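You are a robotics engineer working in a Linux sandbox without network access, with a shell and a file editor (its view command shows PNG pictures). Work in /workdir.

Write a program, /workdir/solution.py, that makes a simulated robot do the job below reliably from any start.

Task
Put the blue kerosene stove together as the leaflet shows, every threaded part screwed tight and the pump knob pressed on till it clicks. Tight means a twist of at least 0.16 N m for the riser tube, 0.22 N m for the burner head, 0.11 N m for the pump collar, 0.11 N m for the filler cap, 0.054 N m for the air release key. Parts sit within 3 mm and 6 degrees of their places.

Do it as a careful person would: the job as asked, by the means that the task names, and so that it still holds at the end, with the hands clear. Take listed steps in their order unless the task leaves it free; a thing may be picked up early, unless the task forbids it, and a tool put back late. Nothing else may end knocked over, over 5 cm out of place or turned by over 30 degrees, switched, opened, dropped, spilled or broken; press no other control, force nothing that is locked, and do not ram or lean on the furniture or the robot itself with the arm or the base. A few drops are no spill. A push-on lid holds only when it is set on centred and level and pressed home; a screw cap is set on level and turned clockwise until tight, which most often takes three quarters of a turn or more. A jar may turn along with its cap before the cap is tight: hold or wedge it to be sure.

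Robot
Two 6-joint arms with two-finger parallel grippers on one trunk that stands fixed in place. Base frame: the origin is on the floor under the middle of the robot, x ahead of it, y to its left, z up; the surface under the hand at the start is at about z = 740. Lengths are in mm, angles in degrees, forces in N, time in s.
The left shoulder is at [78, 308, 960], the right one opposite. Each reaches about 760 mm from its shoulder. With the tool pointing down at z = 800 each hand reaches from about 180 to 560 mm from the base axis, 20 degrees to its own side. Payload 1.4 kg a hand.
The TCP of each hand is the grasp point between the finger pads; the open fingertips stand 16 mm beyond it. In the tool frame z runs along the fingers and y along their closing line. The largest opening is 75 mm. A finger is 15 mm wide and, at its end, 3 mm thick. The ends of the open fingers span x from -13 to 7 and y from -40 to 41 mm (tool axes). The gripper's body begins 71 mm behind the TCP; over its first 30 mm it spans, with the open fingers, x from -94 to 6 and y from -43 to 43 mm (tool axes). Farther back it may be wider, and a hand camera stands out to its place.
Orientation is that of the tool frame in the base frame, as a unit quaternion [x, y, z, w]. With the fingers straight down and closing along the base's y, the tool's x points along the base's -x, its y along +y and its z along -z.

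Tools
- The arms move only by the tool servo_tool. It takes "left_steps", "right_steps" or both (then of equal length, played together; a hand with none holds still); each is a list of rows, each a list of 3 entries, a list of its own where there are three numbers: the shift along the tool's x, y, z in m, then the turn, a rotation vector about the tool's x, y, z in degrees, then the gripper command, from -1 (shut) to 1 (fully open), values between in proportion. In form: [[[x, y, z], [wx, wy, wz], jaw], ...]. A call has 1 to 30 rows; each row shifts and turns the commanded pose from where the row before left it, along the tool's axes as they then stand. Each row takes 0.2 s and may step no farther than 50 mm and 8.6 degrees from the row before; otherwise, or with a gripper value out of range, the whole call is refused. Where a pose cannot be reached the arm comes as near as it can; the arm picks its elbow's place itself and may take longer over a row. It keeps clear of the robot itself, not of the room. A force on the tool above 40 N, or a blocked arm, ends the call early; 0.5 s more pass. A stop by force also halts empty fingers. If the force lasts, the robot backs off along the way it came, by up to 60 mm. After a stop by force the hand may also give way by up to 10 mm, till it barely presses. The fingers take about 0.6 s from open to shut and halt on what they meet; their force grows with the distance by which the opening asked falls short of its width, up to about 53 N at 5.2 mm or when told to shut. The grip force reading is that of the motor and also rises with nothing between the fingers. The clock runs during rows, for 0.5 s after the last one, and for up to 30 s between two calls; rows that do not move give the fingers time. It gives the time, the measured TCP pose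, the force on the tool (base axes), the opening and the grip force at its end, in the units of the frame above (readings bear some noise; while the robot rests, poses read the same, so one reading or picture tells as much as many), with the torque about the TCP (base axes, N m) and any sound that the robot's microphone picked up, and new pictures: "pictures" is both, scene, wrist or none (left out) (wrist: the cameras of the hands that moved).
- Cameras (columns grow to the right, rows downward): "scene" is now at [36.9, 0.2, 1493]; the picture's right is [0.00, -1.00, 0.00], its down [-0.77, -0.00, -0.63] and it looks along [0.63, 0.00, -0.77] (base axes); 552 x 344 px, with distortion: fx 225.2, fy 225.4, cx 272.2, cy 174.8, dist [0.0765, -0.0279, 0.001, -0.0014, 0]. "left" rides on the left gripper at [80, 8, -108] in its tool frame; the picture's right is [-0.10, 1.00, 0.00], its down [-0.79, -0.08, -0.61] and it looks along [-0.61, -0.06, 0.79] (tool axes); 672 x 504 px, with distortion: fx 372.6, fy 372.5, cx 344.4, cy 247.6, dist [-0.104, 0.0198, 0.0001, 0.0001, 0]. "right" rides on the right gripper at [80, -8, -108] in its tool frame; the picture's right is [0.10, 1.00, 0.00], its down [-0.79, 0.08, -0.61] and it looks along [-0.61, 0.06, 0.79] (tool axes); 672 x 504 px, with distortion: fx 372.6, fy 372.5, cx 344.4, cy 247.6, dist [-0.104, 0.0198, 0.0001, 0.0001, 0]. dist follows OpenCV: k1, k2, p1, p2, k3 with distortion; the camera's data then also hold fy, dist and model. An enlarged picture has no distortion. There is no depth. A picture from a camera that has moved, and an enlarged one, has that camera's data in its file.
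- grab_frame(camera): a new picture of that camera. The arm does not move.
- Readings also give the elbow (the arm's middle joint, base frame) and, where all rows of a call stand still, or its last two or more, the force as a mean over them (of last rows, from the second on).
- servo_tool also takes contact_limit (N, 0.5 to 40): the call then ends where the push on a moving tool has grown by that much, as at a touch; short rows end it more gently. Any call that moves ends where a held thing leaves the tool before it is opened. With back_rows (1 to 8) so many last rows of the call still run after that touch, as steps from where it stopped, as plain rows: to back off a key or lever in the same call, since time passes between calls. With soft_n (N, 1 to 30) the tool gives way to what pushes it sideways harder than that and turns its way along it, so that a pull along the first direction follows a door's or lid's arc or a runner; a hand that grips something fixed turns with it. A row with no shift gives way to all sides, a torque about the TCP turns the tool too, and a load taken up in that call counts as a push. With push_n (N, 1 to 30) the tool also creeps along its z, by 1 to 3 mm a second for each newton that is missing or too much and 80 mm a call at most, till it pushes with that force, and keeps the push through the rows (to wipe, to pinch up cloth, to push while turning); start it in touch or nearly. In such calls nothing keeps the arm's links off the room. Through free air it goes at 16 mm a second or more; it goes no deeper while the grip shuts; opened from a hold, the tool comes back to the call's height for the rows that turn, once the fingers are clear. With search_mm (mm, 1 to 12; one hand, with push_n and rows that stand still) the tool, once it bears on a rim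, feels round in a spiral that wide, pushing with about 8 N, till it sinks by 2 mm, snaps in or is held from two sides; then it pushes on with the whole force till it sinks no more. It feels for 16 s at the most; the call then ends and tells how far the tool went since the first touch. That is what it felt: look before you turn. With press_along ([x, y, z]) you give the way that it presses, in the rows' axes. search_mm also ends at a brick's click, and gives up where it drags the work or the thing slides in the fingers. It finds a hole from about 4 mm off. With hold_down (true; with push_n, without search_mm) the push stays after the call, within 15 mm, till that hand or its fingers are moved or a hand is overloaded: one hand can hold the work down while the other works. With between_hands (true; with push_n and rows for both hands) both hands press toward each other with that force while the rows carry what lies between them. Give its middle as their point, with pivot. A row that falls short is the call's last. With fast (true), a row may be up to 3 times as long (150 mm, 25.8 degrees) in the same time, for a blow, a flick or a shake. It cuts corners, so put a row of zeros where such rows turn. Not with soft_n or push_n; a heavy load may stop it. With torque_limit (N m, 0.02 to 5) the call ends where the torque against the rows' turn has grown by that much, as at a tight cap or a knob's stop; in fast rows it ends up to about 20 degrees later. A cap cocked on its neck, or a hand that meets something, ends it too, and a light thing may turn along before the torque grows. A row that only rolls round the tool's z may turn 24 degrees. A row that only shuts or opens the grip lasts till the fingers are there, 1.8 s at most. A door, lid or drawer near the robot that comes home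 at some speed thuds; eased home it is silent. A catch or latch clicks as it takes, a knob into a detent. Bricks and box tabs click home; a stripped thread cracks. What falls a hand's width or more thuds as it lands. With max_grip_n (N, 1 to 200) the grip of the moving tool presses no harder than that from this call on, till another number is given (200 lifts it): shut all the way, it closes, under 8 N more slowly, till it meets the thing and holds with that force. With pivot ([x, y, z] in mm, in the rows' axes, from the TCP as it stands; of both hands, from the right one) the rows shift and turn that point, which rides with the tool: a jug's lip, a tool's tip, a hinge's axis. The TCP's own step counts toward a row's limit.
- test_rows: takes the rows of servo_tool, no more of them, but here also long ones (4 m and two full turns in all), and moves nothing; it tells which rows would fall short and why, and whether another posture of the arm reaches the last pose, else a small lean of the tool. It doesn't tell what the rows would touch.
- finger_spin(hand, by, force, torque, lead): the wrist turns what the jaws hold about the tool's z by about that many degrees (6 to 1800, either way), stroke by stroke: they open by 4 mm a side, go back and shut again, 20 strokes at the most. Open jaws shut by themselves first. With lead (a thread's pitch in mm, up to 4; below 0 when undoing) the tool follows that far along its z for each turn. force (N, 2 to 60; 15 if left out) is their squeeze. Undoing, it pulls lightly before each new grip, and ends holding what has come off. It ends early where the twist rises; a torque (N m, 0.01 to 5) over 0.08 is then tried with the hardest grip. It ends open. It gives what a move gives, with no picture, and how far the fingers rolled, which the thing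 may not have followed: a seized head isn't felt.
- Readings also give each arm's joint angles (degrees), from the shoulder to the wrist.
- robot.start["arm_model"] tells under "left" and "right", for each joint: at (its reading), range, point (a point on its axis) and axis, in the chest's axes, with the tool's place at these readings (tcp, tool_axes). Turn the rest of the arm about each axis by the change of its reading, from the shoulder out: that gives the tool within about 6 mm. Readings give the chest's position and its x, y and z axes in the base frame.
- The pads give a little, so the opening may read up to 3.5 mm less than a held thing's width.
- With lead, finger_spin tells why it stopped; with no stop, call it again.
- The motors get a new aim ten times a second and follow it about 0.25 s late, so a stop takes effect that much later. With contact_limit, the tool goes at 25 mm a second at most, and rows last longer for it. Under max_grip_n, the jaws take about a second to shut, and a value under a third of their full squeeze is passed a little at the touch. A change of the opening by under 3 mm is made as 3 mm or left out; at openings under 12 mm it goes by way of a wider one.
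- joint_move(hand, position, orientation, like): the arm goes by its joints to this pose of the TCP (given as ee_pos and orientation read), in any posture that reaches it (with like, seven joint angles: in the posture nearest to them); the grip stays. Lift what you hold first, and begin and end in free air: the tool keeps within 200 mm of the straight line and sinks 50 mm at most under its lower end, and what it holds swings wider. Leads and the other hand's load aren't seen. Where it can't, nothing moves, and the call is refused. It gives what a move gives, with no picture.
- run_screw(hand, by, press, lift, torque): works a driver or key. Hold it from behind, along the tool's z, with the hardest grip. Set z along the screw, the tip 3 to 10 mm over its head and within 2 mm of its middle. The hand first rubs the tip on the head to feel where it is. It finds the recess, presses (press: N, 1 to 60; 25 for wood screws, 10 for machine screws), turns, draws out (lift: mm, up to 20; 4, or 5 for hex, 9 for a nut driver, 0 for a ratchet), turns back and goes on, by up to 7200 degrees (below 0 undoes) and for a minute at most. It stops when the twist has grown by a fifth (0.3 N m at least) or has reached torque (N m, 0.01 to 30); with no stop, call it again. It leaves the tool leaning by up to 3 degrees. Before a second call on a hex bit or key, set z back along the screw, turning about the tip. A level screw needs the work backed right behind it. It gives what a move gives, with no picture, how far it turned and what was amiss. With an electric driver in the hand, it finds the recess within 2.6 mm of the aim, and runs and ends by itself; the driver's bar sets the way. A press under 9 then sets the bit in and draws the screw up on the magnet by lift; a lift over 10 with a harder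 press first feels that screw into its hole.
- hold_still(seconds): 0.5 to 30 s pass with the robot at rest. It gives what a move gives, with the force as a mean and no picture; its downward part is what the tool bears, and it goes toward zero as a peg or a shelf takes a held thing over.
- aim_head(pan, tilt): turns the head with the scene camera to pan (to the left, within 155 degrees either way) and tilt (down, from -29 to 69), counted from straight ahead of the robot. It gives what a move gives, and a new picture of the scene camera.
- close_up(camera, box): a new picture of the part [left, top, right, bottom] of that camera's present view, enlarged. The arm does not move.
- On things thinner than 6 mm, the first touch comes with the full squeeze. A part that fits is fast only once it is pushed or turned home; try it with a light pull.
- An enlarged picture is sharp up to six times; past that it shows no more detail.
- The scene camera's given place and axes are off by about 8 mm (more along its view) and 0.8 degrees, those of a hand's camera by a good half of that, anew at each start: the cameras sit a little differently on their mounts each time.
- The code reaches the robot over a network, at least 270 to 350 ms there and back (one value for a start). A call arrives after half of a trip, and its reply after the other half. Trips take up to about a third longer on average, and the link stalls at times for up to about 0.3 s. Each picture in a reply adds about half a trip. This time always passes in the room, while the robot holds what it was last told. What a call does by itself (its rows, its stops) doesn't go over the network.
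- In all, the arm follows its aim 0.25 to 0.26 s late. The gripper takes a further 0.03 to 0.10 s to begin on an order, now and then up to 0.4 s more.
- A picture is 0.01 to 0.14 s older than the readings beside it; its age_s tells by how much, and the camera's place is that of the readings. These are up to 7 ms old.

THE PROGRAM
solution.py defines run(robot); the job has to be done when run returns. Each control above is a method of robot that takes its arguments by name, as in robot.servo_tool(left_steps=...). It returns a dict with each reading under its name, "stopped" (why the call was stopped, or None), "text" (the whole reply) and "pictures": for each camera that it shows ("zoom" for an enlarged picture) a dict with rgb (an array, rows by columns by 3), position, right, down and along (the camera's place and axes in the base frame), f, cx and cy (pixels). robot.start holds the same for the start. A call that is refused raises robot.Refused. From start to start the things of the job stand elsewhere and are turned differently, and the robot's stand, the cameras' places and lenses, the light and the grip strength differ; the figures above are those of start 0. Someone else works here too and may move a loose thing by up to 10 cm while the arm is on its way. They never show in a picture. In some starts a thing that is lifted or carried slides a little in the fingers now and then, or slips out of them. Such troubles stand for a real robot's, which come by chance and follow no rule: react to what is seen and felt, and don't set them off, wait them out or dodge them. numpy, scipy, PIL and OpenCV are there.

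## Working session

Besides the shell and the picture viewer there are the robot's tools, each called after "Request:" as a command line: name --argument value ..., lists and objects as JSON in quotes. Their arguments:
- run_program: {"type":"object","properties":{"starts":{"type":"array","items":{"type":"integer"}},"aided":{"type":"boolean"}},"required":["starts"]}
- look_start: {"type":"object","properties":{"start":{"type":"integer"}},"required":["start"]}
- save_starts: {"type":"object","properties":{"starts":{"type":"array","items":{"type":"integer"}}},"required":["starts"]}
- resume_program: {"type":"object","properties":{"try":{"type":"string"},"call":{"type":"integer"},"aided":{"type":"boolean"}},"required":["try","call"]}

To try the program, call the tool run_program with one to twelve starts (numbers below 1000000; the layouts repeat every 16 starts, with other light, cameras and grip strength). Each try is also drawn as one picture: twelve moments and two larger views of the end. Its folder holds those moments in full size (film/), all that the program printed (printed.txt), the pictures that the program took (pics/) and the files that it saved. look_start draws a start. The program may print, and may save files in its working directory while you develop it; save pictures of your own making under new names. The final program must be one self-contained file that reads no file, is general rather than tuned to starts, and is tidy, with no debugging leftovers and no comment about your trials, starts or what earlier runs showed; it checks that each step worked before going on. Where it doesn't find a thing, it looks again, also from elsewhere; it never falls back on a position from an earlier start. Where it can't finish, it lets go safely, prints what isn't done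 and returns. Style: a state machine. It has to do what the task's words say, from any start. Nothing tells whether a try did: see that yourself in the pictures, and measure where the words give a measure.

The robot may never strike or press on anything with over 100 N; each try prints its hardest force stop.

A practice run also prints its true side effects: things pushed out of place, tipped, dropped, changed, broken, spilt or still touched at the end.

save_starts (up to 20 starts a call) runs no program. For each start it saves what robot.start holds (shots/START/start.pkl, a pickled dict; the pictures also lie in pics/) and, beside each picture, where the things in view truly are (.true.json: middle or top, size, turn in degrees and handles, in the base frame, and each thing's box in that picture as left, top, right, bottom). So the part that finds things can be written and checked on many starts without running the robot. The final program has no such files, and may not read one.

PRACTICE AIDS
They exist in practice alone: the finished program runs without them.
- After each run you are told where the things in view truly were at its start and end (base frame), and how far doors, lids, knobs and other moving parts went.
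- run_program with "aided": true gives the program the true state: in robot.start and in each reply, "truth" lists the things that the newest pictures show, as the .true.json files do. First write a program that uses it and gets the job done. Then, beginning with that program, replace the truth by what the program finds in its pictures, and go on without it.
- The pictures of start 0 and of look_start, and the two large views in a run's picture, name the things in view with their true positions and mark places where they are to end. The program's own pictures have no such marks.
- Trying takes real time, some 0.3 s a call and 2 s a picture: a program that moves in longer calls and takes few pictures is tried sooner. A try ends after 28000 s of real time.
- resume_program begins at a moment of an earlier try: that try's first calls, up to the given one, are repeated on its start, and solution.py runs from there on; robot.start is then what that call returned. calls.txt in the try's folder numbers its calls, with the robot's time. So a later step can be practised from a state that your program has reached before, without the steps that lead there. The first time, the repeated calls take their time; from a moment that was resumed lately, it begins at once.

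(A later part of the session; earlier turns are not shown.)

```bash
cd /workdir; cat src/h_hand.py
```

```text
from g_bench import *


# ---------------------------------------------------------------------------
# An arm with its gripper and camera
# ---------------------------------------------------------------------------

ARM_ERRORS = {'offsets': ([0] * 6, [1, 1, 1, 2.5, 2.5, 2.5]),
              'backlash': ([0.19, 0.02, 0.02, 0.1, 0.15, 0.08], [0.05] * 6),
              'droop': ([0] * 6, [0.01, 0.5, 0.5, 0.5, 0.5, 0.5]),
              'tool': ([0] * 6, [4, 4, 4, 1.5, 1.5, 1.5]),
              'base': ([0] * 6, [4, 4, 3, 0.4, 0.4, 0.7])}
CLEAR_SIGHT = unit(vec(-0.3, -0.02, 1))
OPEN = 75.0
PINCH = vec(-1, 0, 8)
WRIST_MOTORS, MOTOR_RADIUS = np.array([(0, 0, 0), (0, 0, -WRIST), (58, 0, -WRIST)]), 30.0
SLIDES = [vec(x, 0, z) for x, z in ((0, 0), (2, -8), (0, -4), (2, 6), (6, 0), (-6, 0))]


class Hand(Drive):
    """Poses here are where the tool truly is, as far as the belief tells."""

    def __init__(self, robot, side, bench):
        self.bench, self.belief = bench, bench.belief
        super().__init__(robot, side)
        self.unknowns = self.belief.add(*(np.ravel(column) for column in zip(*ARM_ERRORS.values())))
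        self.lens = View(robot.start['pictures'][side])
        self.mount = inverse(read_pose(robot.start, side)) @ self.lens.told
        self.fingers = np.eye(4)
        self.parking = joints_for(self.base, pose((250, self.sign * 470, 985), tool_axes(self.sign * 40, 10)))

    @property
    def held(self):
        return next(iter(self.bench.load_of(self)), None)

    def send(self, rows, **options):
        width, going = self.width, super().send(rows, **options)
        if self.held and self.width < width - 3:
            raise Trouble(f'the {self.held.kind.name} has slipped in the fingers')
        return going

    def model(self, joints, play):
        """The pose of the camera's bracket at this posture, as a function of the unknowns."""
        middle = apply(tool_at(self.base, joints), vec(-44, 0, -100))
        levers = joint_twists(self.base, joints, middle)[0][:, 2] / 300

        def bracket(values):
            offsets, backlash, droop, slant, footing = values[self.unknowns].reshape(5, 6)
            frame = tool_at(self.base, joints + offsets - backlash * play + droop * levers)
            return nudged(frame @ nudged(np.eye(4), slant), footing, self.base)
        return bracket

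    def tool_for(self, joints, play=0):
        return self.model(joints, play)(self.belief.values) @ self.fingers

    @property
    def frame(self):
        return self.tool_for(self.joints, self.play)

    def joints_for(self, tool, play=0):
        """The joint readings at which the tool truly has this pose, or comes nearest to it."""
        joints = joints_for(self.base, tool, stretch=True)
        for _ in range(3):
            wanted = tool_at(self.base, joints) @ inverse(self.tool_for(joints, play)) @ tool
            joints = joints_for(self.base, wanted, stretch=True)
        return joints

    def reaches(self, tool, slack=0.0):
        joints = joints_for(self.base, tool, stretch=True)
        near = joint_slack(joints) > -12 and self.sign * joints[0] > -INWARD_SWIVEL
        return near and joint_slack(self.joints_for(tool)) > slack

    def outline(self, width, kind=None, grip=None):
        """Points (x, y, z, radius) of the gripper and of what it holds, in the tool's frame."""
        points = hull_points(round(width))
        points = np.c_[points, np.zeros(len(points))]
        if kind:
            load = np.vstack([kind.posts, np.c_[kind.corners, np.full(len(kind.corners), 0.01)]])
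            points = np.vstack([points, np.c_[apply(grip, load[:, :3]), load[:, 3]]])
        return points

    def gap(self, tool, outline, posts):
        """The least distance to the posts and the table; fingertips and held parts may come down to the table."""
        points = np.c_[apply(tool, outline[:, :3]), outline[:, 3]]
        allowance = np.where((outline[:, 2] > -20) | (outline[:, 3] > 0), 15, 0)
        motors = apply(link_frames(self.base, joints_for(self.base, tool, stretch=True))[3], WRIST_MOTORS)
        wrist = np.c_[motors - MOTOR_RADIUS * UP, np.full(len(motors), MOTOR_RADIUS)]
        return min(gap_between(np.vstack([points, wrist]), posts), (points[:, 2] + allowance).min() - TABLE)

    def line(self, goal, step=20.0, turning=6.0, start=None):
        start = self.frame if start is None else start
        twist = twist_between(start, goal)
        count = int(max(norm(twist[:3]) / step, norm(twist[3:]) / turning)) + 1
        return [self.joints_for(nudged(start, twist * part)) for part in np.arange(1, count + 1) / count]

    def raised(self, joints, height):
        """Joints with the tool lifted to height, tipped outward as far as the reach makes that necessary."""
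        tool = tool_at(self.base, joints)
        tool[2, 3] = max(height, tool[2, 3])
        for tip in range(0, 50, 4):
            lifted = joints_for(self.base, nudged(tool, np.r_[0, 0, 0, tip * toward(joints[0] - 90)]))
            if joint_slack(lifted) > -1:
                return lifted
        return joints - vec(0, 12, 0, 0, 0, 0)

    def route(self, start, end, width):
        """A path of joints that keeps clear of the things on the table."""
        held = self.held
        outline = self.outline(self.width, held.kind, held.local) if held else self.outline(width)
        posts = self.bench.posts([held])
        ends = [self.tool_for(joints) for joints in (start, end)]
        gaps = [self.gap(tool, outline, posts) for tool in ends]
        best, widest = None, -1e9
        for lift in (None, 0, 30, 60, 100, 150, 210):
            stops = [start, end]
            if lift is not None:
                height = max(tool[2, 3] for tool in ends) + lift
                stops[1:1] = [self.raised(joints, height) for joints in stops]
            path = [joints for pair in zip(stops, stops[1:]) for joints in self.between(*pair)]
            least = 1e9
            for joints in path:
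                tool = self.tool_for(joints)
                wanted = min([28] + [gap + 0.25 * norm(tool[:3, 3] - near[:3, 3]) for gap, near in zip(gaps, ends)])
                least = min(least, self.gap(tool, outline, posts) - wanted + 1)
            if least > widest:
                best, widest = path, least
            if least >= 0:
                break
        DEV.say('tight route', round(widest)) if widest < 0 else None  # dev
        return best

    def between(self, start, end):
        """Joints on the way from start to end, a row apart."""
        tools = [tool_at(self.base, joints) for joints in np.linspace(start, end, 5)]
        steps = [twist_between(*pair) for pair in zip(tools, tools[1:])]
        count = 4 * max(max(norm(step[:3]) / 48, norm(step[3:]) / 13) for step in steps)
        return list(np.linspace(start, end, int(count + 0.97) + 1)[1:])

    def travel(self, goal, jaw=None):
        """Go to a pose, or to joints, through free air."""
        end = self.joints_for(goal) if goal.ndim == 2 else goal
        path = self.route(self.joints, end, max(self.jaw, jaw or 0))
        self.follow(path + [end], jaw, fast=True)

    def go(self, goal, jaw=None, step=20.0):
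        self.follow(self.line(goal, step), jaw)

    def park(self):
        if abs(self.joints - self.parking).max() > 8:
            self.travel(self.parking)

    def exact_joints(self, goal):
        """Joints for a pose near by, allowing for the play that the move there takes up."""
        change = self.joints_for(goal, self.play) - self.joints
        return self.joints_for(goal, np.clip(self.play + change / 0.15, -1, 1))

    def fine_joints(self, point, target):
        """Joints that bring a point of the tool to target by the shoulder and the wrist alone."""
        used = SHOULDER_ONLY + WRIST_ONLY > 0
        joints, play = self.joints.copy(), np.where(used, 1.0, self.play)
        for _ in range(3):
            shifts = joint_twists(self.base, joints, apply(tool_at(self.base, joints), point))[0]
            joints[used] += np.degrees(np.linalg.solve(shifts[used].T, target - apply(self.tool_for(joints, play), point)))
        return joints

    def miss(self, goal, point):
        """How far a point that rides with the tool is from where the goal would have it."""
        return apply(goal, point) - apply(self.frame, point)

    def place_at(self, goal, point, tolerance, step=8.0):
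        """Go straight to a pose near by, and correct till a point of the tool is within tolerance sideways."""
        self.follow(self.line(goal, step)[:-1] + [self.exact_joints(goal)])
        misses = [self.miss(goal, point)]  # dev
        for _ in range(4):
            miss = self.miss(goal, point)
            if norm(miss * (1, 1, 0.5)) < tolerance or norm(self.reply[self.side + '_wrist_force']) > 20:
                break
            self.creep(self.exact_joints(goal))
            misses.append(self.miss(goal, point))  # dev
        DEV.say('place_at', misses)  # dev

    def shut(self, **options):
        self.send(self.rows([self.order] * 2, 0), **options)

    def let_go(self, jaw):
        """Open, with the motors' push taken off first."""
        self.send(self.rows([self.joints + self.sag]) + self.rows([self.order] * 2, min(jaw, OPEN)))

    def seeing(self, point, distance, pitch, roll, lean=0.0):
        """A tool pose from which point shows clear of the fingers."""
        axes = tool_axes(heading(point - self.base), pitch) @ turn([lean, 0, 0]) @ turn([0, 0, roll])
        return pose(point - axes @ (self.mount[:3, 3] + distance * CLEAR_SIGHT), axes)

    def visit(self, point, distance, roll=0.0, lean=0.0, pitch=0):
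        """Go where the camera shows point, as upright as the reach allows; False if there is no such place."""
        outline, posts = self.outline(OPEN), self.bench.posts()
        for pitch in (*range(pitch, 56, 5), *range(pitch - 5, -31, -5)):
            tool = self.seeing(point, distance, pitch, roll, lean)
            if self.reaches(tool, 2) and self.gap(tool, outline, posts) > 35:
                self.travel(tool, OPEN)
                return True
        return False

    def look(self, at=None, magnify=1.0):
        bracket = self.model(self.joints, self.play)
        self.lens.frame = bracket(self.belief.values) @ self.mount
        if at is None:
            view = View(self.robot.grab_frame(camera=self.side)['pictures'][self.side])
        else:
            view = zoomed(self.robot, self.side, self.lens, at, magnify)
        view.place, view.unknowns = lambda values: bracket(values) @ self.mount, self.unknowns
        view.frame, view.tool = self.lens.frame, self.frame
        view.gripper = [(gripper_shapes(self.width), view.tool)]
        DEV.view(view, self.bench, self)  # dev
        return view

    def find_fingers(self, view):
        """Measure where the fingers stand before the camera."""
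        view.gripper = [(gripper_shapes(self.width)[4:], view.tool)]
        fit = fit_body([view], finger_shapes(self.width), view.tool, [5, 5, 5, 0.01, 0.01, 0.01], 12, TABLE, self.bench.bodies())
        DEV.say(self.side, 'fingers', (inverse(view.tool) @ fit.frame)[:3, 3], round(fit.support, 2))  # dev
        if fit.support > 0.6:
            self.fingers = self.fingers @ inverse(view.tool) @ fit.frame
        return fit.support > 0.6

    def inspect(self, views, expected):
        """Measure how the held part lies in the fingers; it may have slid or tipped."""
        part, view = self.held, views[0]
        axes = block_diag(view.tool[:3, :3], view.tool[:3, :3])
        others = self.bench.bodies([part])
        starts = [(slide, (2, 0.7, 2, 0.6, 0.8, 1.5), 6) for slide in SLIDES]
        starts.insert(1, (SLIDES[0], (5, 1, 5, 1, 7, 2), 14 if part.kind.large else 7))
        fits = []
        for slide, spread, reach in starts:
            fits.append(fit_body(views, part.kind.shapes, view.tool @ shifted(expected, slide),
                                 axes @ np.diag(np.square(spread)) @ axes.T, reach, TABLE, others, apply(view.tool, PINCH)))
            DEV.say('in hand', twist_between(expected, inverse(view.tool) @ fits[-1].frame), fits[-1].support, fits[-1].clarity, fits[-1].count)  # dev
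            if fits[-1].support > 0.9:
                break
        best = max(fits, key=lambda fit: fit.clarity + 0.03 * (fit is fits[0])
                   - 0.004 * norm(twist_between(view.tool @ expected, fit.frame)))
        if best.support > 0.45:
            part.local = inverse(view.tool) @ best.frame
        return best.support > 0.45

    def locate_tank(self, views):
        """The tank's pose as these views show it, which near by is truer than the belief's."""
        fit = self.bench.sight_tank(views)
        if not fit:
            raise Trouble('the tank is not in sight')
        return self.frame @ inverse(views[0].tool) @ fit.frame
```

```bash
cd /workdir; cat src/k_fitting.py
```

```text
from j_skills import *


# ---------------------------------------------------------------------------
# Fitting a held part to the stove
# ---------------------------------------------------------------------------

SEARCH_PATTERN = [(0, 0), (0, 1.3), (0, -1.3), (0, 0), (-1.2, 2.4), (-1.2, -2.4), (1.2, 0)]
SIGHT_BIAS = 1.1
THREAD_PITCH, THREAD_LENGTH = 1.0, 3.5
SPARE_TURNS = 1100
# Twists at the wrist (N m), the joint's friction included: the most that a free part takes, what ends the long strokes,
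# what proves a part tight if it lasts, and what proves it at once.
FREE_TWIST, STROKE_TWIST, STEP_TWIST, SURE_TWIST = 0.19, 0.3, 0.4, 0.72
COLLAR_DEPTH, ROD_PLAY = 12.0, 9.0


class Fitting:
    """The work of one hand on one part at its seat; goal is where the part has to go, as last measured.

    A part is set down tipped and a little short of its mate, so that its low edge dips in; a shove then takes it
    to where that edge catches, and there it is stood upright.
    """

    def __init__(self, grasp, seat, engaged=None, turned=0.0):
        self.hand, self.part, self.width, self.seat = grasp.hand, grasp.thing, grasp.width, seat
        self.bench, self.name = self.hand.bench, seat.kind.name
        self.grip = self.taken = self.part.local
        options = (seatings(self.hand, self.part, seat, self.grip, self.width, slack) for slack in (1, -1, -3))
        goals = next(filter(None, options), None)
        if not goals:
            raise Trouble(f'the seat of the {self.name} is out of reach')
        self.goal = goals[len(goals) // 2 if seat.threaded else 0]
        step = seat.kind.period or 15
        span = min(15 * (len(goals) - 1), 210) // step * step
        first = -15 * (len(goals) // 2 - (len(goals) - 1 - span // 15) // 2)
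        if engaged is not None:
            first += wrap(yaw_of(engaged) - yaw_of(self.goal))
            self.goal = flat_pose(engaged[:3, 3], yaw_of(engaged))
        self.sweep, self.lag = (first, first + span), 0 * UP
        self.turned, self.reached = turned, 0.0
        self.secure = not seat.threaded and seat.kind is not KNOB
        self.choose_tip()

    def choose_tip(self):
        """Settle which edge of the part is the low one, and by how much it is tipped."""
        hand, seat = self.hand, self.seat
        inward = heading(hand.base - self.goal[:3, 3])
        if seat.kind is LEG:
            inward -= wrap(inward - yaw_of(self.goal) - 45, 90)
        posts, outline = self.bench.posts([self.part]), hand.outline(self.width)
        for self.tip, side in ((seat.tip, 0), (seat.tip, 180), (0.6 * seat.tip, 0), (0.6 * seat.tip, 180), (0, 0)):
            self.low = toward(inward + side)
            tools = [self.tool(seat.entry + height, tip=self.tip) for height in (-4, 0, HOVER)]
            if all(hand.reaches(tool, 1) for tool in tools) and hand.gap(tools[1], outline, posts) > 4:
                break
        self.way = self.low if seat.peg else -self.low
        DEV.say('tip', self.tip, side, self.low, hand.joints_for(tools[1]), self.sweep)  # dev

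    def tool(self, height, turned=0.0, aside=0 * UP, tip=0.0):
        """The tool's pose with the part at a height above its seat."""
        frame = shifted(self.goal @ flat_pose(height * UP, -turned), aside)
        return nudged(frame, np.r_[0, 0, 0, tip * np.cross(UP, self.low)]) @ inverse(self.grip)

    @property
    def foot(self):
        return apply(self.hand.frame, self.grip[:3, 3])

    @property
    def offset(self):
        """Where the part's foot is, counted from its seat."""
        return self.foot - self.goal[:3, 3]

    @property
    def astray(self):
        return norm(self.offset[:2]) > (5 if self.seat.threaded and self.offset[2] < self.seat.entry else 6.5)

    @property
    def over_seat(self):
        """Whether the part, let go where it is, may well come to rest on its mate."""
        offset = self.part.place - self.goal[:3, 3]
        return norm(offset[:2]) < 30 and (self.seat.kind is not PLUNGER or offset[2] < self.seat.entry - 4)

    @property
    def angle(self):
        """How far the hand has turned clockwise from the goal."""
        middle = sum(self.sweep) / 2
        return middle + wrap(yaw_of(self.goal) - yaw_of(self.hand.frame @ self.grip) - middle)

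    @property
    def twist(self):
        """The torque that stands against the hand's clockwise turn."""
        return -self.hand.frame[:3, 2] @ self.hand.reply[self.hand.side + '_wrist_torque']

    def note(self, word):  # dev
        DEV.say(word, self.offset, lean_of(self.hand.frame @ self.grip), self.hand.width, DEV.truth(self.name, self.seat.local[:2, 3]))  # dev

    def hover_pose(self, height, tip):
        """Pegs wait beside their holes, against whose darkness their ends would not show."""
        across = unit(np.cross(UP, self.tool(height)[:3, 0]))
        places = [self.tool(height + HOVER, aside=side * 20 * self.seat.peg * across, tip=tip) for side in (1, -1, 0)]
        outline, posts = self.hand.outline(self.width, self.part.kind, self.grip), self.bench.posts([self.part])
        return next((tool for tool in places if self.hand.reaches(tool) and self.hand.gap(tool, outline, posts) > 9),
                    places[-1])

    def rising(self, height):
        """The tool's pose straight above where it is, with the part no lower than height."""
        return shifted(self.hand.frame, max(height - self.offset[2], 0) * UP)

    def measure(self):
        """Find the part and the tank in the same pictures."""
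        hand, tank = self.hand, self.bench.tank
        check_hold(hand, self.width)
        wide, near = hand.look(), hand.look(self.part.place + 5 * UP, 1.8 if self.part.kind.large else 2.2)
        if not hand.inspect([wide, near], self.taken):
            raise Trouble(f'the {self.name} does not show in the fingers')
        self.grip, yaw = self.part.local, yaw_of(self.goal) - yaw_of(tank.frame)
        seat = hand.locate_tank([wide, near]) @ flat_pose(self.seat.local[:3, 3], yaw)
        sight = unit((self.foot - apply(hand.frame @ inverse(wide.tool), wide.eye)) * (1, 1, 0))
        self.goal = shifted(seat, SIGHT_BIAS * (self.part.kind is not RING) * sight)
        self.note('measured')  # dev

    def lift_for(self, joints, height):
        """The shoulder's turn that lifts the part by height."""
        return math.degrees(height / -joint_twists(self.hand.base, joints, self.foot)[0][1, 2])

    def poise(self, height, aside, tip):
        """Aim the part from above, so that the shoulder alone can set it down; returns the joints for that."""
        hand, target = self.hand, self.goal[:3, 3] + aside + height * UP
        joints, lifted = hand.joints_for(self.tool(height, 0, aside, tip)), self.rising(height + 10)
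        above = joints - SHOULDER_ONLY * self.lift_for(joints, 10)
        hand.follow(hand.line(lifted, 6) + hand.line(hand.tool_for(above), 8, 3, lifted)[:-1] + [above])
        for tolerance in (0.12, 0.17, 0.22, 0.3):
            above = hand.fine_joints(self.grip[:3, 3], target)
            above[1] = above[1] - self.lift_for(above, 9) if self.offset[2] < height + 4.5 else hand.joints[1]
            hand.point_wrist(above)
            joints = hand.fine_joints(self.grip[:3, 3], target)
            DEV.say('  wrist', (joints - hand.joints)[3:5], self.offset[2] - height)  # dev
            if norm((joints - hand.joints) * WRIST_ONLY) < tolerance and self.offset[2] > height + 2:
                break
        return joints

    def shove(self, way_to_go):
        """Urge the part along its way, harder and harder, till it catches; False if it slides on instead."""
        hand, start, wag = self.hand, self.offset, 0.2 * self.seat.push * np.cross(UP, self.way)
        rest, gone = hand.order - hand.way * hand.friction * WRIST_ONLY, 0.0
        for share in (0.4, 0.8, 1.25, 1.75, 2.3):
            force = share * self.seat.push
            if force > 4.5 or share > 2 and gone > way_to_go or force > 4 and gone > way_to_go + 2:
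                break
            hand.urge(rest, [force * self.way + side * wag for side in (1, -1, 1, -1, 0)], self.grip[:3, 3])
            moved, before = self.offset - start, gone
            gone = moved @ self.way
            DEV.say('  shove', force, moved @ self.way, moved @ np.cross(UP, self.way), moved[2], DEV.truth(self.name, self.seat.local[:2, 3]))  # dev
            if moved[2] < -2.5 or gone > way_to_go + 8 or before > way_to_go and gone < before + 1.3:
                break
        return gone < way_to_go + 8

    def settle(self):
        """Take the shove off, and wag the part under a firm downward push so that it centres itself."""
        hand, foot, wag = self.hand, self.grip[:3, 3], 0.4 * self.seat.push * np.cross(UP, self.way)
        rest = hand.joints + hand.sag + hand.friction * SHOULDER_ONLY + hand.load_for(hand.joints, -1.6 * self.seat.push * UP, foot)
        hand.urge(rest, [share * wag for share in (0, 1, -1, 0.6, -0.6, 0.3, 0)], foot)
        hand.way = 1.0 * SHOULDER_ONLY
        self.note(' settled')  # dev

    def work_down(self, upright, twists, bias=0 * UP):
        """Take the part through poses about an upright one, bearing down on it all the while, and let it sink."""
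        frames = [nudged(upright, twist) for twist in twists] + [shifted(upright, -depth * UP) for depth in (0, 2, 4)]
        path = [self.hand.joints_for(frame @ inverse(self.grip), self.hand.play) for frame in frames]
        self.hand.bear(path, bias - 1.4 * self.seat.push * UP, self.grip[:3, 3])

    def stand_upright(self, foot):
        upright = flat_pose(foot, yaw_of(self.goal))
        twist = twist_between(upright, self.hand.frame @ self.grip)
        shares = np.linspace(1, 0, int(max(norm(twist[:3]) / 2.5, norm(twist[3:]) / 1.7)) + 2)[1:-1]
        self.work_down(upright, [share * twist for share in shares], 0.15 * self.seat.push * self.way)
        self.note(' upright')  # dev

    def wobble(self):
        leans = [np.r_[0, 0, 0, 2.2 * toward(angle)] for angle in range(0, 450, 45)]
        self.work_down(flat_pose(self.foot, yaw_of(self.goal)), leans)
        self.note(' wobbled')  # dev

    def try_entry(self, height, aside, tip):
        """One try at getting the part into its mate; True if it has gone in.

        Above the entry the mate is the plunger's rod, which goes along with a shove and has to be brought back.
        A leg that lands early is pressed down too hard to be shoved.
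        """
        seat, on_rod = self.seat, height > self.seat.entry
        self.hand.land(self.poise(height, aside - seat.run_up * bool(tip) * self.way, tip), seat.landing, self.grip[:3, 3])
        self.note(' landed')  # dev
        landed = self.offset[2]
        if seat.kind is LEG and landed > height + 0.5:
            self.goal = shifted(self.goal, min(landed - height + 2.5, 6) * UP)
            return False
        if landed > height - (5.5 if tip else 2.5):
            if not tip or not self.shove(seat.run_up + ROD_PLAY * on_rod):
                return False
            self.settle()
        if seat.threaded and not on_rod:
            thread = seat.turns / 360 * THREAD_PITCH
            deepest, inside = thread - 6.5, max(landed - max(0.45 * (height - thread), 2.6), 0.3 * height + 0.7 * thread - 1.2)
        else:
            deepest, inside = -10, height - min(0.55 * height, 7.5 if height > 20 else 5.5)
        self.stand_upright(self.foot - on_rod * self.offset * (1, 1, 0))
        if self.offset[2] > inside and not self.astray:
            self.wobble()
        entered = deepest < self.offset[2] < inside and (norm(self.offset[:2]) < ROD_PLAY + 2 if on_rod else not self.astray)
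        DEV.hook('verdict', self, entered)  # dev
        return entered and (seat.kind is not KNOB or self.press_home())

    def enter(self, height, tip):
        """Find the way in at the height where the part meets its mate."""
        for count, (along, across) in enumerate(SEARCH_PATTERN):
            if count == 3:
                self.hand.go(self.rising(height + 12), step=6)
                self.hand.go(self.hover_pose(height + 12 * (height > self.seat.entry), tip), step=10)
                self.measure()
            check_hold(self.hand, self.width)
            DEV.say('try', count)  # dev
            if self.try_entry(height, along * self.way + across * np.cross(UP, self.way), tip):
                self.goal = shifted(self.goal, self.offset * (1, 1, 0))
                return
        self.hand.go(self.rising(self.seat.clear + HOVER), step=8)
        raise Trouble(f'the {self.name} does not go in')

    def slide_down(self, end, enough, force):
        """Lower the part along its mate; it has to get below enough."""
        start = self.offset[2]
        for height in np.linspace(start, end, int(max(start - end, 0) / 14) + 2)[1:]:
            self.hand.press(self.hand.line(self.tool(height), 3.5, 2), force)
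            self.note(f' lower {height:.0f} {force}')  # dev
            if self.offset[2] > max(height + 3, enough - 2):
                self.wobble()
            if self.offset[2] > height + 6:
                break
        if self.offset[2] > enough or norm(self.offset[:2]) > (11 if self.seat.kind in LONG_KINDS else 6.5):
            self.hand.go(self.rising(self.seat.clear + HOVER), step=8)
            raise Trouble(f'the {self.name} does not slide down')

    def centre(self, height, tolerance):
        """Hold the part over its seat at a height, by small moves of the shoulder and the wrist."""
        hand = self.hand
        for _ in range(4):
            level = abs(height - self.offset[2]) < 2
            if level and norm(self.offset[:2]) < tolerance:
                break
            joints = hand.fine_joints(self.grip[:3, 3], self.goal[:3, 3] + (self.offset[2] if level else height) * UP)
            joints[1] = hand.joints[1] if level else joints[1]
            hand.point_wrist(joints)
            self.note(f' trim {height}')  # dev

    def lay_ring(self):
        """Lower the ring between the legs' tips. Nothing centres it there, so it is measured again on the way."""
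        self.hand.go(self.tool(16), step=6)
        self.centre(14, 2.0)
        self.measure()
        self.centre(9, 1.2)
        self.centre(4, 0.6)

    def insert(self):
        """Bring the part from the air into its mate: to its seat, or to the start of its thread."""
        seat = self.seat
        self.hand.travel(self.hover_pose(seat.clear, self.tip))
        self.measure()
        DEV.hook('trials', self)  # dev
        if seat.kind is RING:
            return self.lay_ring()
        if seat.kind is COLLAR:
            self.enter(seat.clear - COLLAR_DEPTH, self.tip)
            self.slide_down(seat.entry + 12, seat.entry + 18, 0)
            self.measure()
        self.enter(seat.entry, self.tip)
        if not seat.threaded and seat.kind is not KNOB:
            self.slide_down(0, seat.drop, 1.5)

    def press_home(self):
        """Press down, harder and harder, till the part snaps in."""
        hand = self.hand
        joints, rest, hand.sounds = hand.joints, hand.order, ''
        for force in range(6, 43, 6):
            going = hand.send(hand.rows([rest + hand.load_for(joints, (less - force) * UP) for less in (4.5, 3, 1.5, 0)]))
            self.note(f' press {force:.0f} {hand.reply[hand.side + "_wrist_force"]}')  # dev
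            self.secure = 'snap' in hand.sounds or 'click' in hand.sounds
            if self.secure or not going or norm(self.offset[:2]) > 7 + 0.2 * force:
                break
        hand.send(hand.rows(np.linspace(hand.order, hand.joints + hand.sag, 6)[1:]))
        self.note(' eased')  # dev
        return self.secure

    def arc(self, height, start, end, lag=0 * UP):
        """Joints for a turn about the part, slowing down at its end so that the arm does not swing past."""
        steps = np.r_[0, np.ones(int(abs(end - start) / 21)), 0.6, 0.3, 0.1]
        angles = start + (end - start) * np.cumsum(steps) / steps.sum()
        return [self.hand.joints_for(self.tool(height, angle) @ pose(-lag)) for angle in angles]

    @property
    def forced_apart(self):
        """Whether the fingers stand wider than the flats that they held."""
        return self.hand.width > self.width + 1.2

    def regrip(self, height, squeeze):
        """Open the hand, take it back as far as its sweep and the part's flats allow, and shut it."""
        hand, step = self.hand, self.part.kind.period or 1
        self.reached -= max((self.reached - self.sweep[0] + 1) // step, 0) * step
        back = hand.orders(self.arc(height, self.angle, self.reached, self.lag)[1:])
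        rows = hand.rows([hand.joints + hand.sag]) + hand.rows([hand.order], min(2 * self.part.kind.radius + 16, OPEN))
        rows += hand.rows(back + back[-1:], fast=True) + hand.rows([hand.order], 0)
        if not hand.send(rows, fast=True, max_grip_n=squeeze) or hand.width < max(self.width - 4.5, 2):
            raise Trouble(f'the fingers have lost the {self.name}')

    def count_turn(self, start, least):
        self.turned += max(self.reached - start, least)
        self.hand_over(self.hand.frame @ self.grip)

    def stroke(self, height, most):
        """Turn the part on with a light grip, a new one if the sweep is used up; False if the arm was stopped."""
        hand = self.hand
        again = self.reached > max(self.sweep[1] - 20, self.sweep[0] + self.part.kind.period - 1)
        if again:
            self.regrip(height, self.seat.squeeze)
        if self.forced_apart and self.part.kind is KEY:
            raise Trouble(f'the fingers sit askew on the {self.name}')
        start, self.reached = self.reached, min(self.sweep[1], self.reached + most)
        forth = self.arc(height, start, self.reached)
        orders = [order + hand.load_for(order, -UP) for order in hand.orders(forth[1:], forth[0])]
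        going = hand.send(hand.rows(orders, fast=True), fast=True, max_grip_n=self.seat.squeeze)
        self.reached = self.reached if going else self.angle
        self.count_turn(start, 10)
        self.note(f' stroke {self.turned:.0f} h {height:.1f} tw {self.twist:.2f} lag {self.lag.round(1)}')  # dev
        if going and again and self.twist < STROKE_TWIST and not self.forced_apart:
            miss = twist_between(np.eye(4), inverse(self.tool(height, self.reached)) @ hand.frame)[:3]
            self.lag = np.clip(self.lag + 0.6 * miss * (1, 0, 1), -5, 5)
        return going

    def stands_twist(self, height):
        """Turn the part on in short steps with the hardest grip; True once it stands far more twist than it needs."""
        hand, resisted = self.hand, 0
        self.regrip(height, 200)
        for count in range(30):
            start, late = self.angle, self.turned - self.seat.turns
            goal = self.tool(height, start + (7 if late < 80 else 14))
            going = hand.send(hand.rows(hand.orders([hand.joints_for(goal)]) * 2))
            self.reached = self.angle
            self.count_turn(start, 3)
            self.note(f' twist {self.twist:.2f} at {self.turned:.0f}')  # dev
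            resisted = max(resisted + (1 if self.twist > STEP_TWIST else -1), 0)
            if going and (self.twist > SURE_TWIST or resisted >= 5):
                return True
            if not going or self.reached > self.sweep[1] - 14 + 24 * bool(resisted) or count and late < -40 and not resisted:
                break
        return False

    def screw(self):
        """Turn the part down its thread, in long strokes till it is nearly home and then in short ones.

        The key's wing forces the fingers apart once it is tight; they must not slide past its corners.
        """
        def sunk():
            return min(self.turned / 360 * THREAD_PITCH, THREAD_LENGTH)
        top, free = self.offset[2] + sunk(), not self.turned
        self.hand_over(self.part.frame)
        while not self.secure:
            left = self.seat.turns - 10 - self.turned
            if left < -SPARE_TURNS:
                raise Trouble(f'the {self.name} does not get tight')
            if self.seat.kind is KEY:
                self.secure = self.stroke(top - sunk(), 62) and self.forced_apart and self.twist > FREE_TWIST and left < 200
            elif free and left > 15:
                free = self.stroke(top - sunk(), left) and self.twist < STROKE_TWIST and not self.forced_apart
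            else:
                self.secure, free = self.stands_twist(top - sunk()), True

    def hand_over(self, frame):
        """Count the part as a piece of the stove, in its seat and turned like frame."""
        tank = self.bench.tank
        self.part.local, self.part.carrier = flat_pose(self.seat.local[:3, 3], yaw_of(frame) - yaw_of(tank.frame)), tank

    def release(self):
        hand, part = self.hand, self.part
        self.hand_over(part.frame)
        room = 9 if part.kind is INNER_CAP else 14
        hand.let_go(max(self.width, 2 * part.kind.radius * self.seat.threaded) + room)
        withdraw(hand, 45)
        hand.send(hand.rows([hand.order] * 2, OPEN), max_grip_n=200)


def stove_views(hand, part):
    """A wide and a close view of a part on the stove, placed in the tank's frame by the tank that they show."""
    views = [hand.look(), hand.look(part.middle, 1.5 if part.kind.large else 2.2)]
    tank = hand.bench.sight_tank(views)
    for view in views if tank else ():
        view.frame = inverse(tank.frame) @ view.frame
        view.gripper = [(shapes, inverse(tank.frame) @ frame) for shapes, frame in view.gripper]
    return views if tank else []


def seen_on_stove(bench, part, views):
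    """The part's pose in the tank's frame as these views show it, or None."""
    if not views:
        return None
    kind, fits = part.kind, []
    others = [(shapes, inverse(bench.tank.frame) @ frame) for shapes, frame in bench.bodies([part])]
    yaws = {RISER: (20, -20), KEY: (30, -30, 60, -60, 90)}.get(kind, ())
    lean = 0.7 if kind is LEG else 2
    for height, yaw in [(0, 0)] + [(0, yaw) for yaw in yaws] + [(8, 0)]:
        guess = part.local @ flat_pose(height * UP, yaw)
        fits.append(fit_body(views, kind.shapes, guess, [1, 1, 3, lean, lean, 12], 6, 0, others))
        DEV.say('SITS', kind.name, len(views), twist_between(part.local, fits[-1].frame), fits[-1].support, fits[-1].count, DEV.truth(kind.name, part.local[:2, 3]))  # dev
        if fits[-1].support > 0.75:
            break
    fit = max(fits, key=lambda fit: fit.support + 0.1 * (fit is fits[0]))
    return fit.frame if fit.support > 0.55 else None
```

```bash
cd /workdir; cat src/l_job.py
```

```text
from k_fitting import *


# ---------------------------------------------------------------------------
# The job, as a state machine: each state does one step and returns the next state
# ---------------------------------------------------------------------------

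SEATS = [Seat(RISER, pose(29.6 * UP), 9, 10, 2.5, turns=1440, squeeze=22),
         Seat(CUP, pose(75.2 * UP), 11.7, 10, 3.2),
         Seat(HEAD, pose(78 * UP), 9, 10, 3.2, turns=1455, squeeze=15),
         Seat(INNER_CAP, pose(111.5 * UP), 12.3, 6, 4.5),
         Seat(OUTER_CAP, pose(111.5 * UP), 6.8, 6, 4.5, peg=True, clear=18),
         *(Seat(LEG, SOCKETS[index] @ pose(-33.8 * UP), 33.8, 10, 4.5, peg=True, drop=22, push=1.2) for index in (2, 0, 1)),
         Seat(RING, pose(153.4 * UP), 10.5, 0, 0),
         Seat(FILLER_CAP, pose(NECK - 12 * UP), 12, 5, 5, turns=1080, squeeze=23),
         Seat(KEY, pose(NECK + 4.8 * UP), 7.2, 7, 2.5, turns=1080, squeeze=14),
         Seat(PLUNGER, pose(BARREL - 62 * UP), 63.5, 8, 4.5, peg=True, drop=25, landing=2, push=1.2),
         Seat(COLLAR, pose(BARREL - 11 * UP), 11, 6, 3, turns=1080, squeeze=23, clear=49),
         Seat(KNOB, pose(BARREL + 29 * UP), 9, 10, 2.5)]
LOOKOUTS = [vec(x, y, TABLE) for y in (-460, -260, -60, 60, 260, 460) for x in (330, 580)]
CHECK_SIDES = ((-70, 0, 5), (70, 0, 5), (20, 20, 5), (-20, -20, 5))
MOST_STATES, MOST_SETBACKS, MOST_MOVES, MOST_HAULS = 400, 8, 12, 4


class Job:
    """Stage is the state to come back to after a setback or a side task."""

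    def __init__(self, robot):
        self.robot, self.bench = robot, Bench(robot)
        self.left, self.right = self.hands = [Hand(robot, side, self.bench) for side in SIDES]
        self.seats = list(SEATS)
        self.stage = self.survey
        self.haul = self.grasp = self.fitting = None
        self.setbacks = self.hauls = 0
        self.drawbacks, self.moves = {}, Counter()
        self.tried, self.laid_out, self.fitted = [], [], []

    def run(self):
        state = self.stage
        for _ in range(MOST_STATES):
            DEV.say('STATE', state.__name__)  # dev
            try:
                state = state()
            except (Trouble, self.robot.Refused, np.linalg.LinAlgError) as trouble:
                print(f'Setback: {trouble}')
                DEV.say('SETBACK', repr(trouble)[:200])  # dev
                self.setbacks += 1
                state = self.recover if self.setbacks <= MOST_SETBACKS else None
            if state is None:
                return

    # Helpers

    @property
    def seat(self):
        return self.seats[0]

    def begin(self, stage):
        self.stage, self.setbacks = stage, 0
        return stage

    def parts_for(self, seat):
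        return [part for part in self.bench.parts if part.kind.upright is seat.kind and part.known and part not in self.fitted]

    def fitter_of(self, part):
        return self.left if part.kind.upright in (RING, LEG) else self.right

    def use(self, hand):
        """Get the other hand out of this one's way."""
        for other in self.hands:
            if other is not hand:
                other.park()
        return hand

    def look_round(self, hand, views):
        """Look at the tank from several places; returns how often it showed."""
        point, count = self.bench.tank.middle, 0
        for view in views:
            if self.use(hand).visit(point, *view):
                view = hand.look()
                count += bool(self.bench.sight_tank([view]))
                if self.hauls:
                    self.bench.refresh(view)
        return count

    def scan(self, points):
        """Look at these places on the table with the hands' cameras, for as long as parts are missing."""
        for point in points:
            hand = nearest_first(self.hands, point)[0]
            if self.bench.missing and self.use(hand).visit(point, 330):
                self.bench.discover([hand.look()], self.bench.missing)

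    def pick(self, grasp):
        """Take a part, after a setback a little higher or lower; False if it has moved and the plan is void."""
        self.grasp, self.fitting = grasp, None
        self.use(grasp.hand)
        if not sight_before_grasp(grasp):
            return False
        take(grasp, pose((0, 3, 0, -3)[self.setbacks % 4] * (not grasp.thing.kind.angle) * UP))
        return True

    def relay(self, part, taker, keep_off=NO_POSTS):
        """Take a step toward having a loose part upright and within the taker's easy reach; False if there is none."""
        self.moves[part] += 1
        if self.moves[part] > MOST_MOVES:
            return False
        plan = turning_plan(self.hands, part, keep_off) or relay_plan(self.hands, part, taker, keep_off)
        if plan and self.pick(plan[0]):
            put_down(*plan)
        return bool(plan)

    def look_closely(self, hand, part):
        """A view of a loose part from close by, or None if the hand cannot get there."""
        roll = (0, 50, -50)[self.setbacks % 3]
        if any(self.use(hand).visit(part.middle, max(distance, 3 * part.kind.reach), roll) for distance in (190, 260, 330)):
            view = hand.look()
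            self.bench.tell_apart(view, part)
            if part not in self.bench.refresh(view, part):
                part.lose()
                raise Trouble(f'the {part.kind.name} is not where it seemed to be')
            return view

    def draw_in(self, part):
        """Rake in a part that is too far off to be gripped; False if it is not, or if that cannot be done."""
        hand = nearest_first(self.hands, part.place)[0]
        if norm((part.place - hand.base)[:2]) < 470 or grasps(hand, part):
            return False
        view = self.look_closely(hand, part)
        if view:
            self.bench.sight(part, [view])
        stroke = rake_plan(hand, part)
        if stroke:
            rake(hand, stroke)
            part.lose()
        return bool(stroke)

    def bring_near(self, part):
        """Take a step toward having a loose part handy; False if there is none."""
        taker = self.fitter_of(part)
        if part.carrier or self.moves[part] > MOST_MOVES or is_handy(taker, part):
            return False
        return self.relay(part, taker) or self.draw_in(part)

    def pick_one(self, parts, slacks):
        """Take one of the parts in a grasp fit for the next seat; returns the next state, or None if there is no such grasp."""
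        for part in parts:
            grasp = grasp_for_seat(self.hands, part, self.seat, slacks)
            if grasp:
                return self.insert if self.pick(grasp) else self.fetch

    def make_handy(self, parts):
        """Stand one of the parts up or bring it near; returns the next state, or None if neither can be done."""
        part = next((part for part in parts if not part.carrier), parts[0])
        plan = raising_plan(self.hands, part, self.seat)
        if plan and self.pick(plan[0]):
            stand_up(*plan)
            return self.insert
        if plan or self.bring_near(part):
            return self.resume

    def rate_places(self):
        hardest = next(seat for seat in SEATS if seat.kind is LEG)
        self.drawbacks = {place: drawback(place, self.left, hardest) + 100 * self.tried.count(place) for place in WORK_PLACES}
        DEV.say('drawbacks', list(self.drawbacks.values()))  # dev

    def can_work_at(self, seat):
        """Whether the tank stands so that a hand can reach this seat with its part."""
        if seat.kind in LONG_KINDS:
            return any(grasp_for_seat(self.hands, part, seat, [0]) for part in self.parts_for(seat))
        part = Thing(seat.kind, np.eye(4))
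        ways = (Grasp(self.fitter_of(part), part, *seat.kind.holds[0], pitch) for pitch in seat.pitches)
        return any(seatings(grasp.hand, part, seat, grasp.grip, grasp.width) for grasp in ways)

    def in_place(self, frame):
        """Whether a part sits well; the ring, which nothing centres, is held to a closer measure while tries are left."""
        miss, kind = frame[:3, 3] - self.seat.local[:3, 3], self.seat.kind
        play = 2.4 if kind is RING and self.setbacks < 5 else 3
        return norm(miss[:2]) < play and miss[2] < (4.5 if kind is LEG else 3) and lean_of(frame) < 6

    # States that get things ready

    def survey(self):
        """Find the things on the table with the head's camera."""
        for hand in self.hands:
            hand.jump(hand.parking)
        for aim in HEAD_AIMS:
            if not self.bench.rack or self.bench.missing:
                self.bench.survey(aim, self.bench.load_of(None))
        if not self.bench.rack:
            raise Trouble('the tank or the rack is not in sight')
        return self.begin(self.calibrate)

    def calibrate(self):
        """Learn where each hand's fingers and camera truly are."""
        before = self.bench.tank.frame
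        for hand in self.hands:
            for across in (300, 380, 220):
                self.use(hand).travel(pose((330, hand.sign * across, 985), tool_axes(0)), 50)
                if hand.find_fingers(hand.look()):
                    break
            if not self.look_round(hand, ((330, 0), (300, -hand.sign * 50))):
                raise Trouble(f'the tank does not show to the {hand.side} hand')
        self.bench.realign(before)
        if self.use(self.left).visit(apply(self.bench.rack.frame, 40 * UP), 330):
            sight_rack(self.bench, self.left.look())
        self.rate_places()
        return self.begin(self.clear_way)

    def clear_way(self):
        """Plan the tank's way to where both hands can work on it, and take away what stands there."""
        plan = haul_plan(self.bench, *self.hands, self.drawbacks)
        if not plan:
            self.look_round(self.left, ((300, 40), (300, -40)))
            raise Trouble('there is no way to bring the tank within reach')
        self.haul, in_way = plan
        DEV.say('haul', self.haul.place, self.haul.bow, [part.kind.name for part in in_way])  # dev
        for part in sorted(in_way, key=lambda part: norm(part.place - self.right.base)):
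            if any(self.relay(part, taker, self.haul.swept) for taker in (self.fitter_of(part), self.left)):
                return self.resume
        return self.move_tank

    def move_tank(self):
        grip_tank(self.bench, self.haul)
        self.hauls += 1
        drag_tank(self.bench, self.haul)
        release_tank(*self.hands)
        for hand in self.hands[::-1]:
            self.look_round(hand, ((270, -80), (250, 0, 0, 10), (270, 80)))
        DEV.say('tank', self.bench.tank.place, yaw_of(self.bench.tank.frame), DEV.truth('tank'), [self.can_work_at(seat) for seat in self.seats])  # dev
        if all(map(self.can_work_at, self.seats)) or self.hauls >= MOST_HAULS:
            return self.begin(self.lay_out)
        if norm((self.bench.tank.place - self.haul.at(1)[:3, 3])[:2]) < 10:
            self.tried.append(self.haul.place)
        self.rate_places()
        return self.clear_way

    def lay_out(self):
        """While the stove is low, bring near the parts that no hand could take straight to their seats."""
        for seat in self.seats:
            for part in self.parts_for(seat):
                if part.carrier is None and part.kind is not RING and part not in self.laid_out:
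                    if not grasp_for_seat(self.hands, part, seat) and self.bring_near(part):
                        return self.resume
                    self.laid_out.append(part)
        return self.begin(self.fetch)

    # States that fit one part

    def fetch(self):
        """Pick up the next part, or first get it to where and how it can be picked up; at need with a stretched arm."""
        if not self.seats:
            return None
        DEV.say('=====', self.seat.kind.name)  # dev
        parts = self.parts_for(self.seat)
        if not parts:
            return self.search
        state = self.pick_one(parts, (4, 1)) or self.make_handy(parts) or self.pick_one(parts, (-2,))
        if not state:
            raise Trouble(f'the {self.seat.kind.name} is out of reach')
        return state

    def insert(self):
        self.fitting = Fitting(self.grasp, self.seat)
        self.fitting.insert()
        self.stage = self.check
        return self.screw if self.seat.threaded else self.release

    def screw(self):
        self.fitting.screw()
        return self.release

    def release(self):
        self.stage = self.check
        self.fitting.release()
        return self.check

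    def check(self):
        """See that the part sits in its place, a large one from three sides.

        The plunger's bright rod does not show well; it was felt into the barrel.
        """
        hand, part = self.fitting.hand, self.fitting.part
        if part.kind is PLUNGER:
            return self.tick_off
        views = stove_views(hand, part)
        seen = None if part.kind.large else seen_on_stove(self.bench, part, views)
        if seen is None or not self.in_place(seen):
            visits = (side for side in CHECK_SIDES if any(hand.visit(part.middle, way, *side) for way in (240, 280, 330)))
            views += [view for _ in islice(visits, 2) for view in stove_views(hand, part)]
            found = seen_on_stove(self.bench, part, views)
            seen = seen if found is None else found
        if seen is None:
            part.lose()
            self.stage = self.fetch
            raise Trouble(f'the {part.kind.name} is not on the stove')
        if self.in_place(seen) and self.fitting.secure:
            return self.tick_off
        part.local = seen
        return self.take_again

    def tick_off(self):
        self.fitted.append(self.fitting.part)
        self.seats.pop(0)
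        return self.begin(self.fetch)

    def take_again(self):
        """Grip a part that is on the stove but not home, to screw it on or to set it in anew."""
        hand, part, seat = self.fitting.hand, self.fitting.part, self.seat
        self.setbacks += 1
        self.grasp = grasp_for_seat([hand], part, seat, (4, 1, -2))
        if not self.grasp or self.setbacks > MOST_SETBACKS:
            raise Trouble(f'the {part.kind.name} does not sit well')
        miss = part.local[:3, 3] - seat.local[:3, 3]
        engaged = seat.threaded and miss[2] < seat.entry - 2.5 and norm(miss[:2]) < 3.5
        hand.travel(self.grasp.before(self.grasp.back), self.grasp.jaw)
        view = hand.look()
        if part.kind is RING:
            yaw = yaw_of(aligned(view, part, self.bench.bodies([part]))) - yaw_of(part.frame)
            part.local = part.local @ flat_pose((0, 0, 0), wrap(yaw, RING.period))
        error = hand.locate_tank([view]) @ inverse(self.bench.tank.frame)
        frame = error @ part.frame
        self.stage = self.check
        take(self.grasp, error, lift=not engaged)
        if not engaged:
            self.stage = self.fetch
            return self.insert
        self.fitting = Fitting(self.grasp, seat, frame, self.fitting.turned)
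        return self.screw

    # States that deal with setbacks

    def recover(self):
        """Get the hands into a known state: a large part is tried again as it is held, a small one is taken anew."""
        for hand in self.hands:
            if hand.held and self.fitting:
                firm = has_hold(hand, self.grasp.width)
                if firm and self.seat.kind.large:
                    return self.insert
                if not firm and self.fitting.over_seat:
                    return self.release
            self.empty(hand)
        return self.resume

    def empty(self, hand):
        """Put down what the hand still holds. A part that slips out just above its hole in the rack drops back in."""
        part, grasp, rack = hand.held, self.grasp, self.bench.rack
        if part and hand.width > 2:
            set_aside(grasp)
        elif part and grasp.carrier is rack and norm((part.frame - rack.frame @ grasp.origin)[:2, 3]) < 12:
            part.local, part.carrier, part.fallen = grasp.origin, rack, True
        elif part:
            part.lose()
        if hand.jaw == 0:
            hand.let_go(hand.width + 22)
            withdraw(hand)
        hand.send(hand.rows([hand.order]), max_grip_n=200)

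    def resume(self):
        """Take up the stage again, once it is known where and how each part lies that has fallen."""
        fallen = [part for part in self.bench.load_of(None) if part.fallen]
        if not fallen:
            return self.stage
        return self.examine if all(part.known for part in fallen) else self.search

    def search(self):
        """Look for missing parts: where they were last, then with the head's camera, then all over with the hands'.

        After several setbacks all loose parts are told apart anew, as one may have been taken for another.
        """
        bench, missing = self.bench, self.bench.missing
        self.scan([part.place for part in missing if part.fallen])
        for aim in HEAD_AIMS[:3]:
            if bench.missing:
                for hand in self.hands:
                    hand.park()
                bench.survey(aim, bench.load_of(None) if self.setbacks > 3 else bench.missing)
        self.scan(LOOKOUTS)
        if bench.missing == missing:
            self.setbacks += 2
            for part in missing:
                part.fallen = True
            raise Trouble('nowhere in sight: ' + ', '.join(part.kind.name for part in missing))
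        return self.resume

    def examine(self):
        """Look closely at a part that has fallen, to see how it rests."""
        part = next(part for part in self.bench.loose if part.fallen)
        hand = nearest_first(self.hands, part.place)[0]
        if self.look_closely(hand, part):
            self.bench.recognise(hand.look(part.middle, np.clip(70 / part.kind.reach, 1, 2.5)), part)
        part.fallen = False
        return self.resume

    def finish(self):
        """Leave the hands empty and clear of the work, and tell what is not done."""
        for hand in self.hands:
            try:
                self.empty(hand)
                hand.park()
            except (Trouble, self.robot.Refused) as trouble:
                print(f'The {hand.side} hand could not be parked: {trouble}')
        if self.seats:
            print('Not done: ' + ', '.join(seat.kind.name for seat in self.seats))
        else:
            print('The stove is put together.')


def run(robot):
    robot = DEV.begin(robot)  # dev
    job = Job(robot)
    DEV.hook('job', job)  # dev
    job.run()
    job.finish()
```

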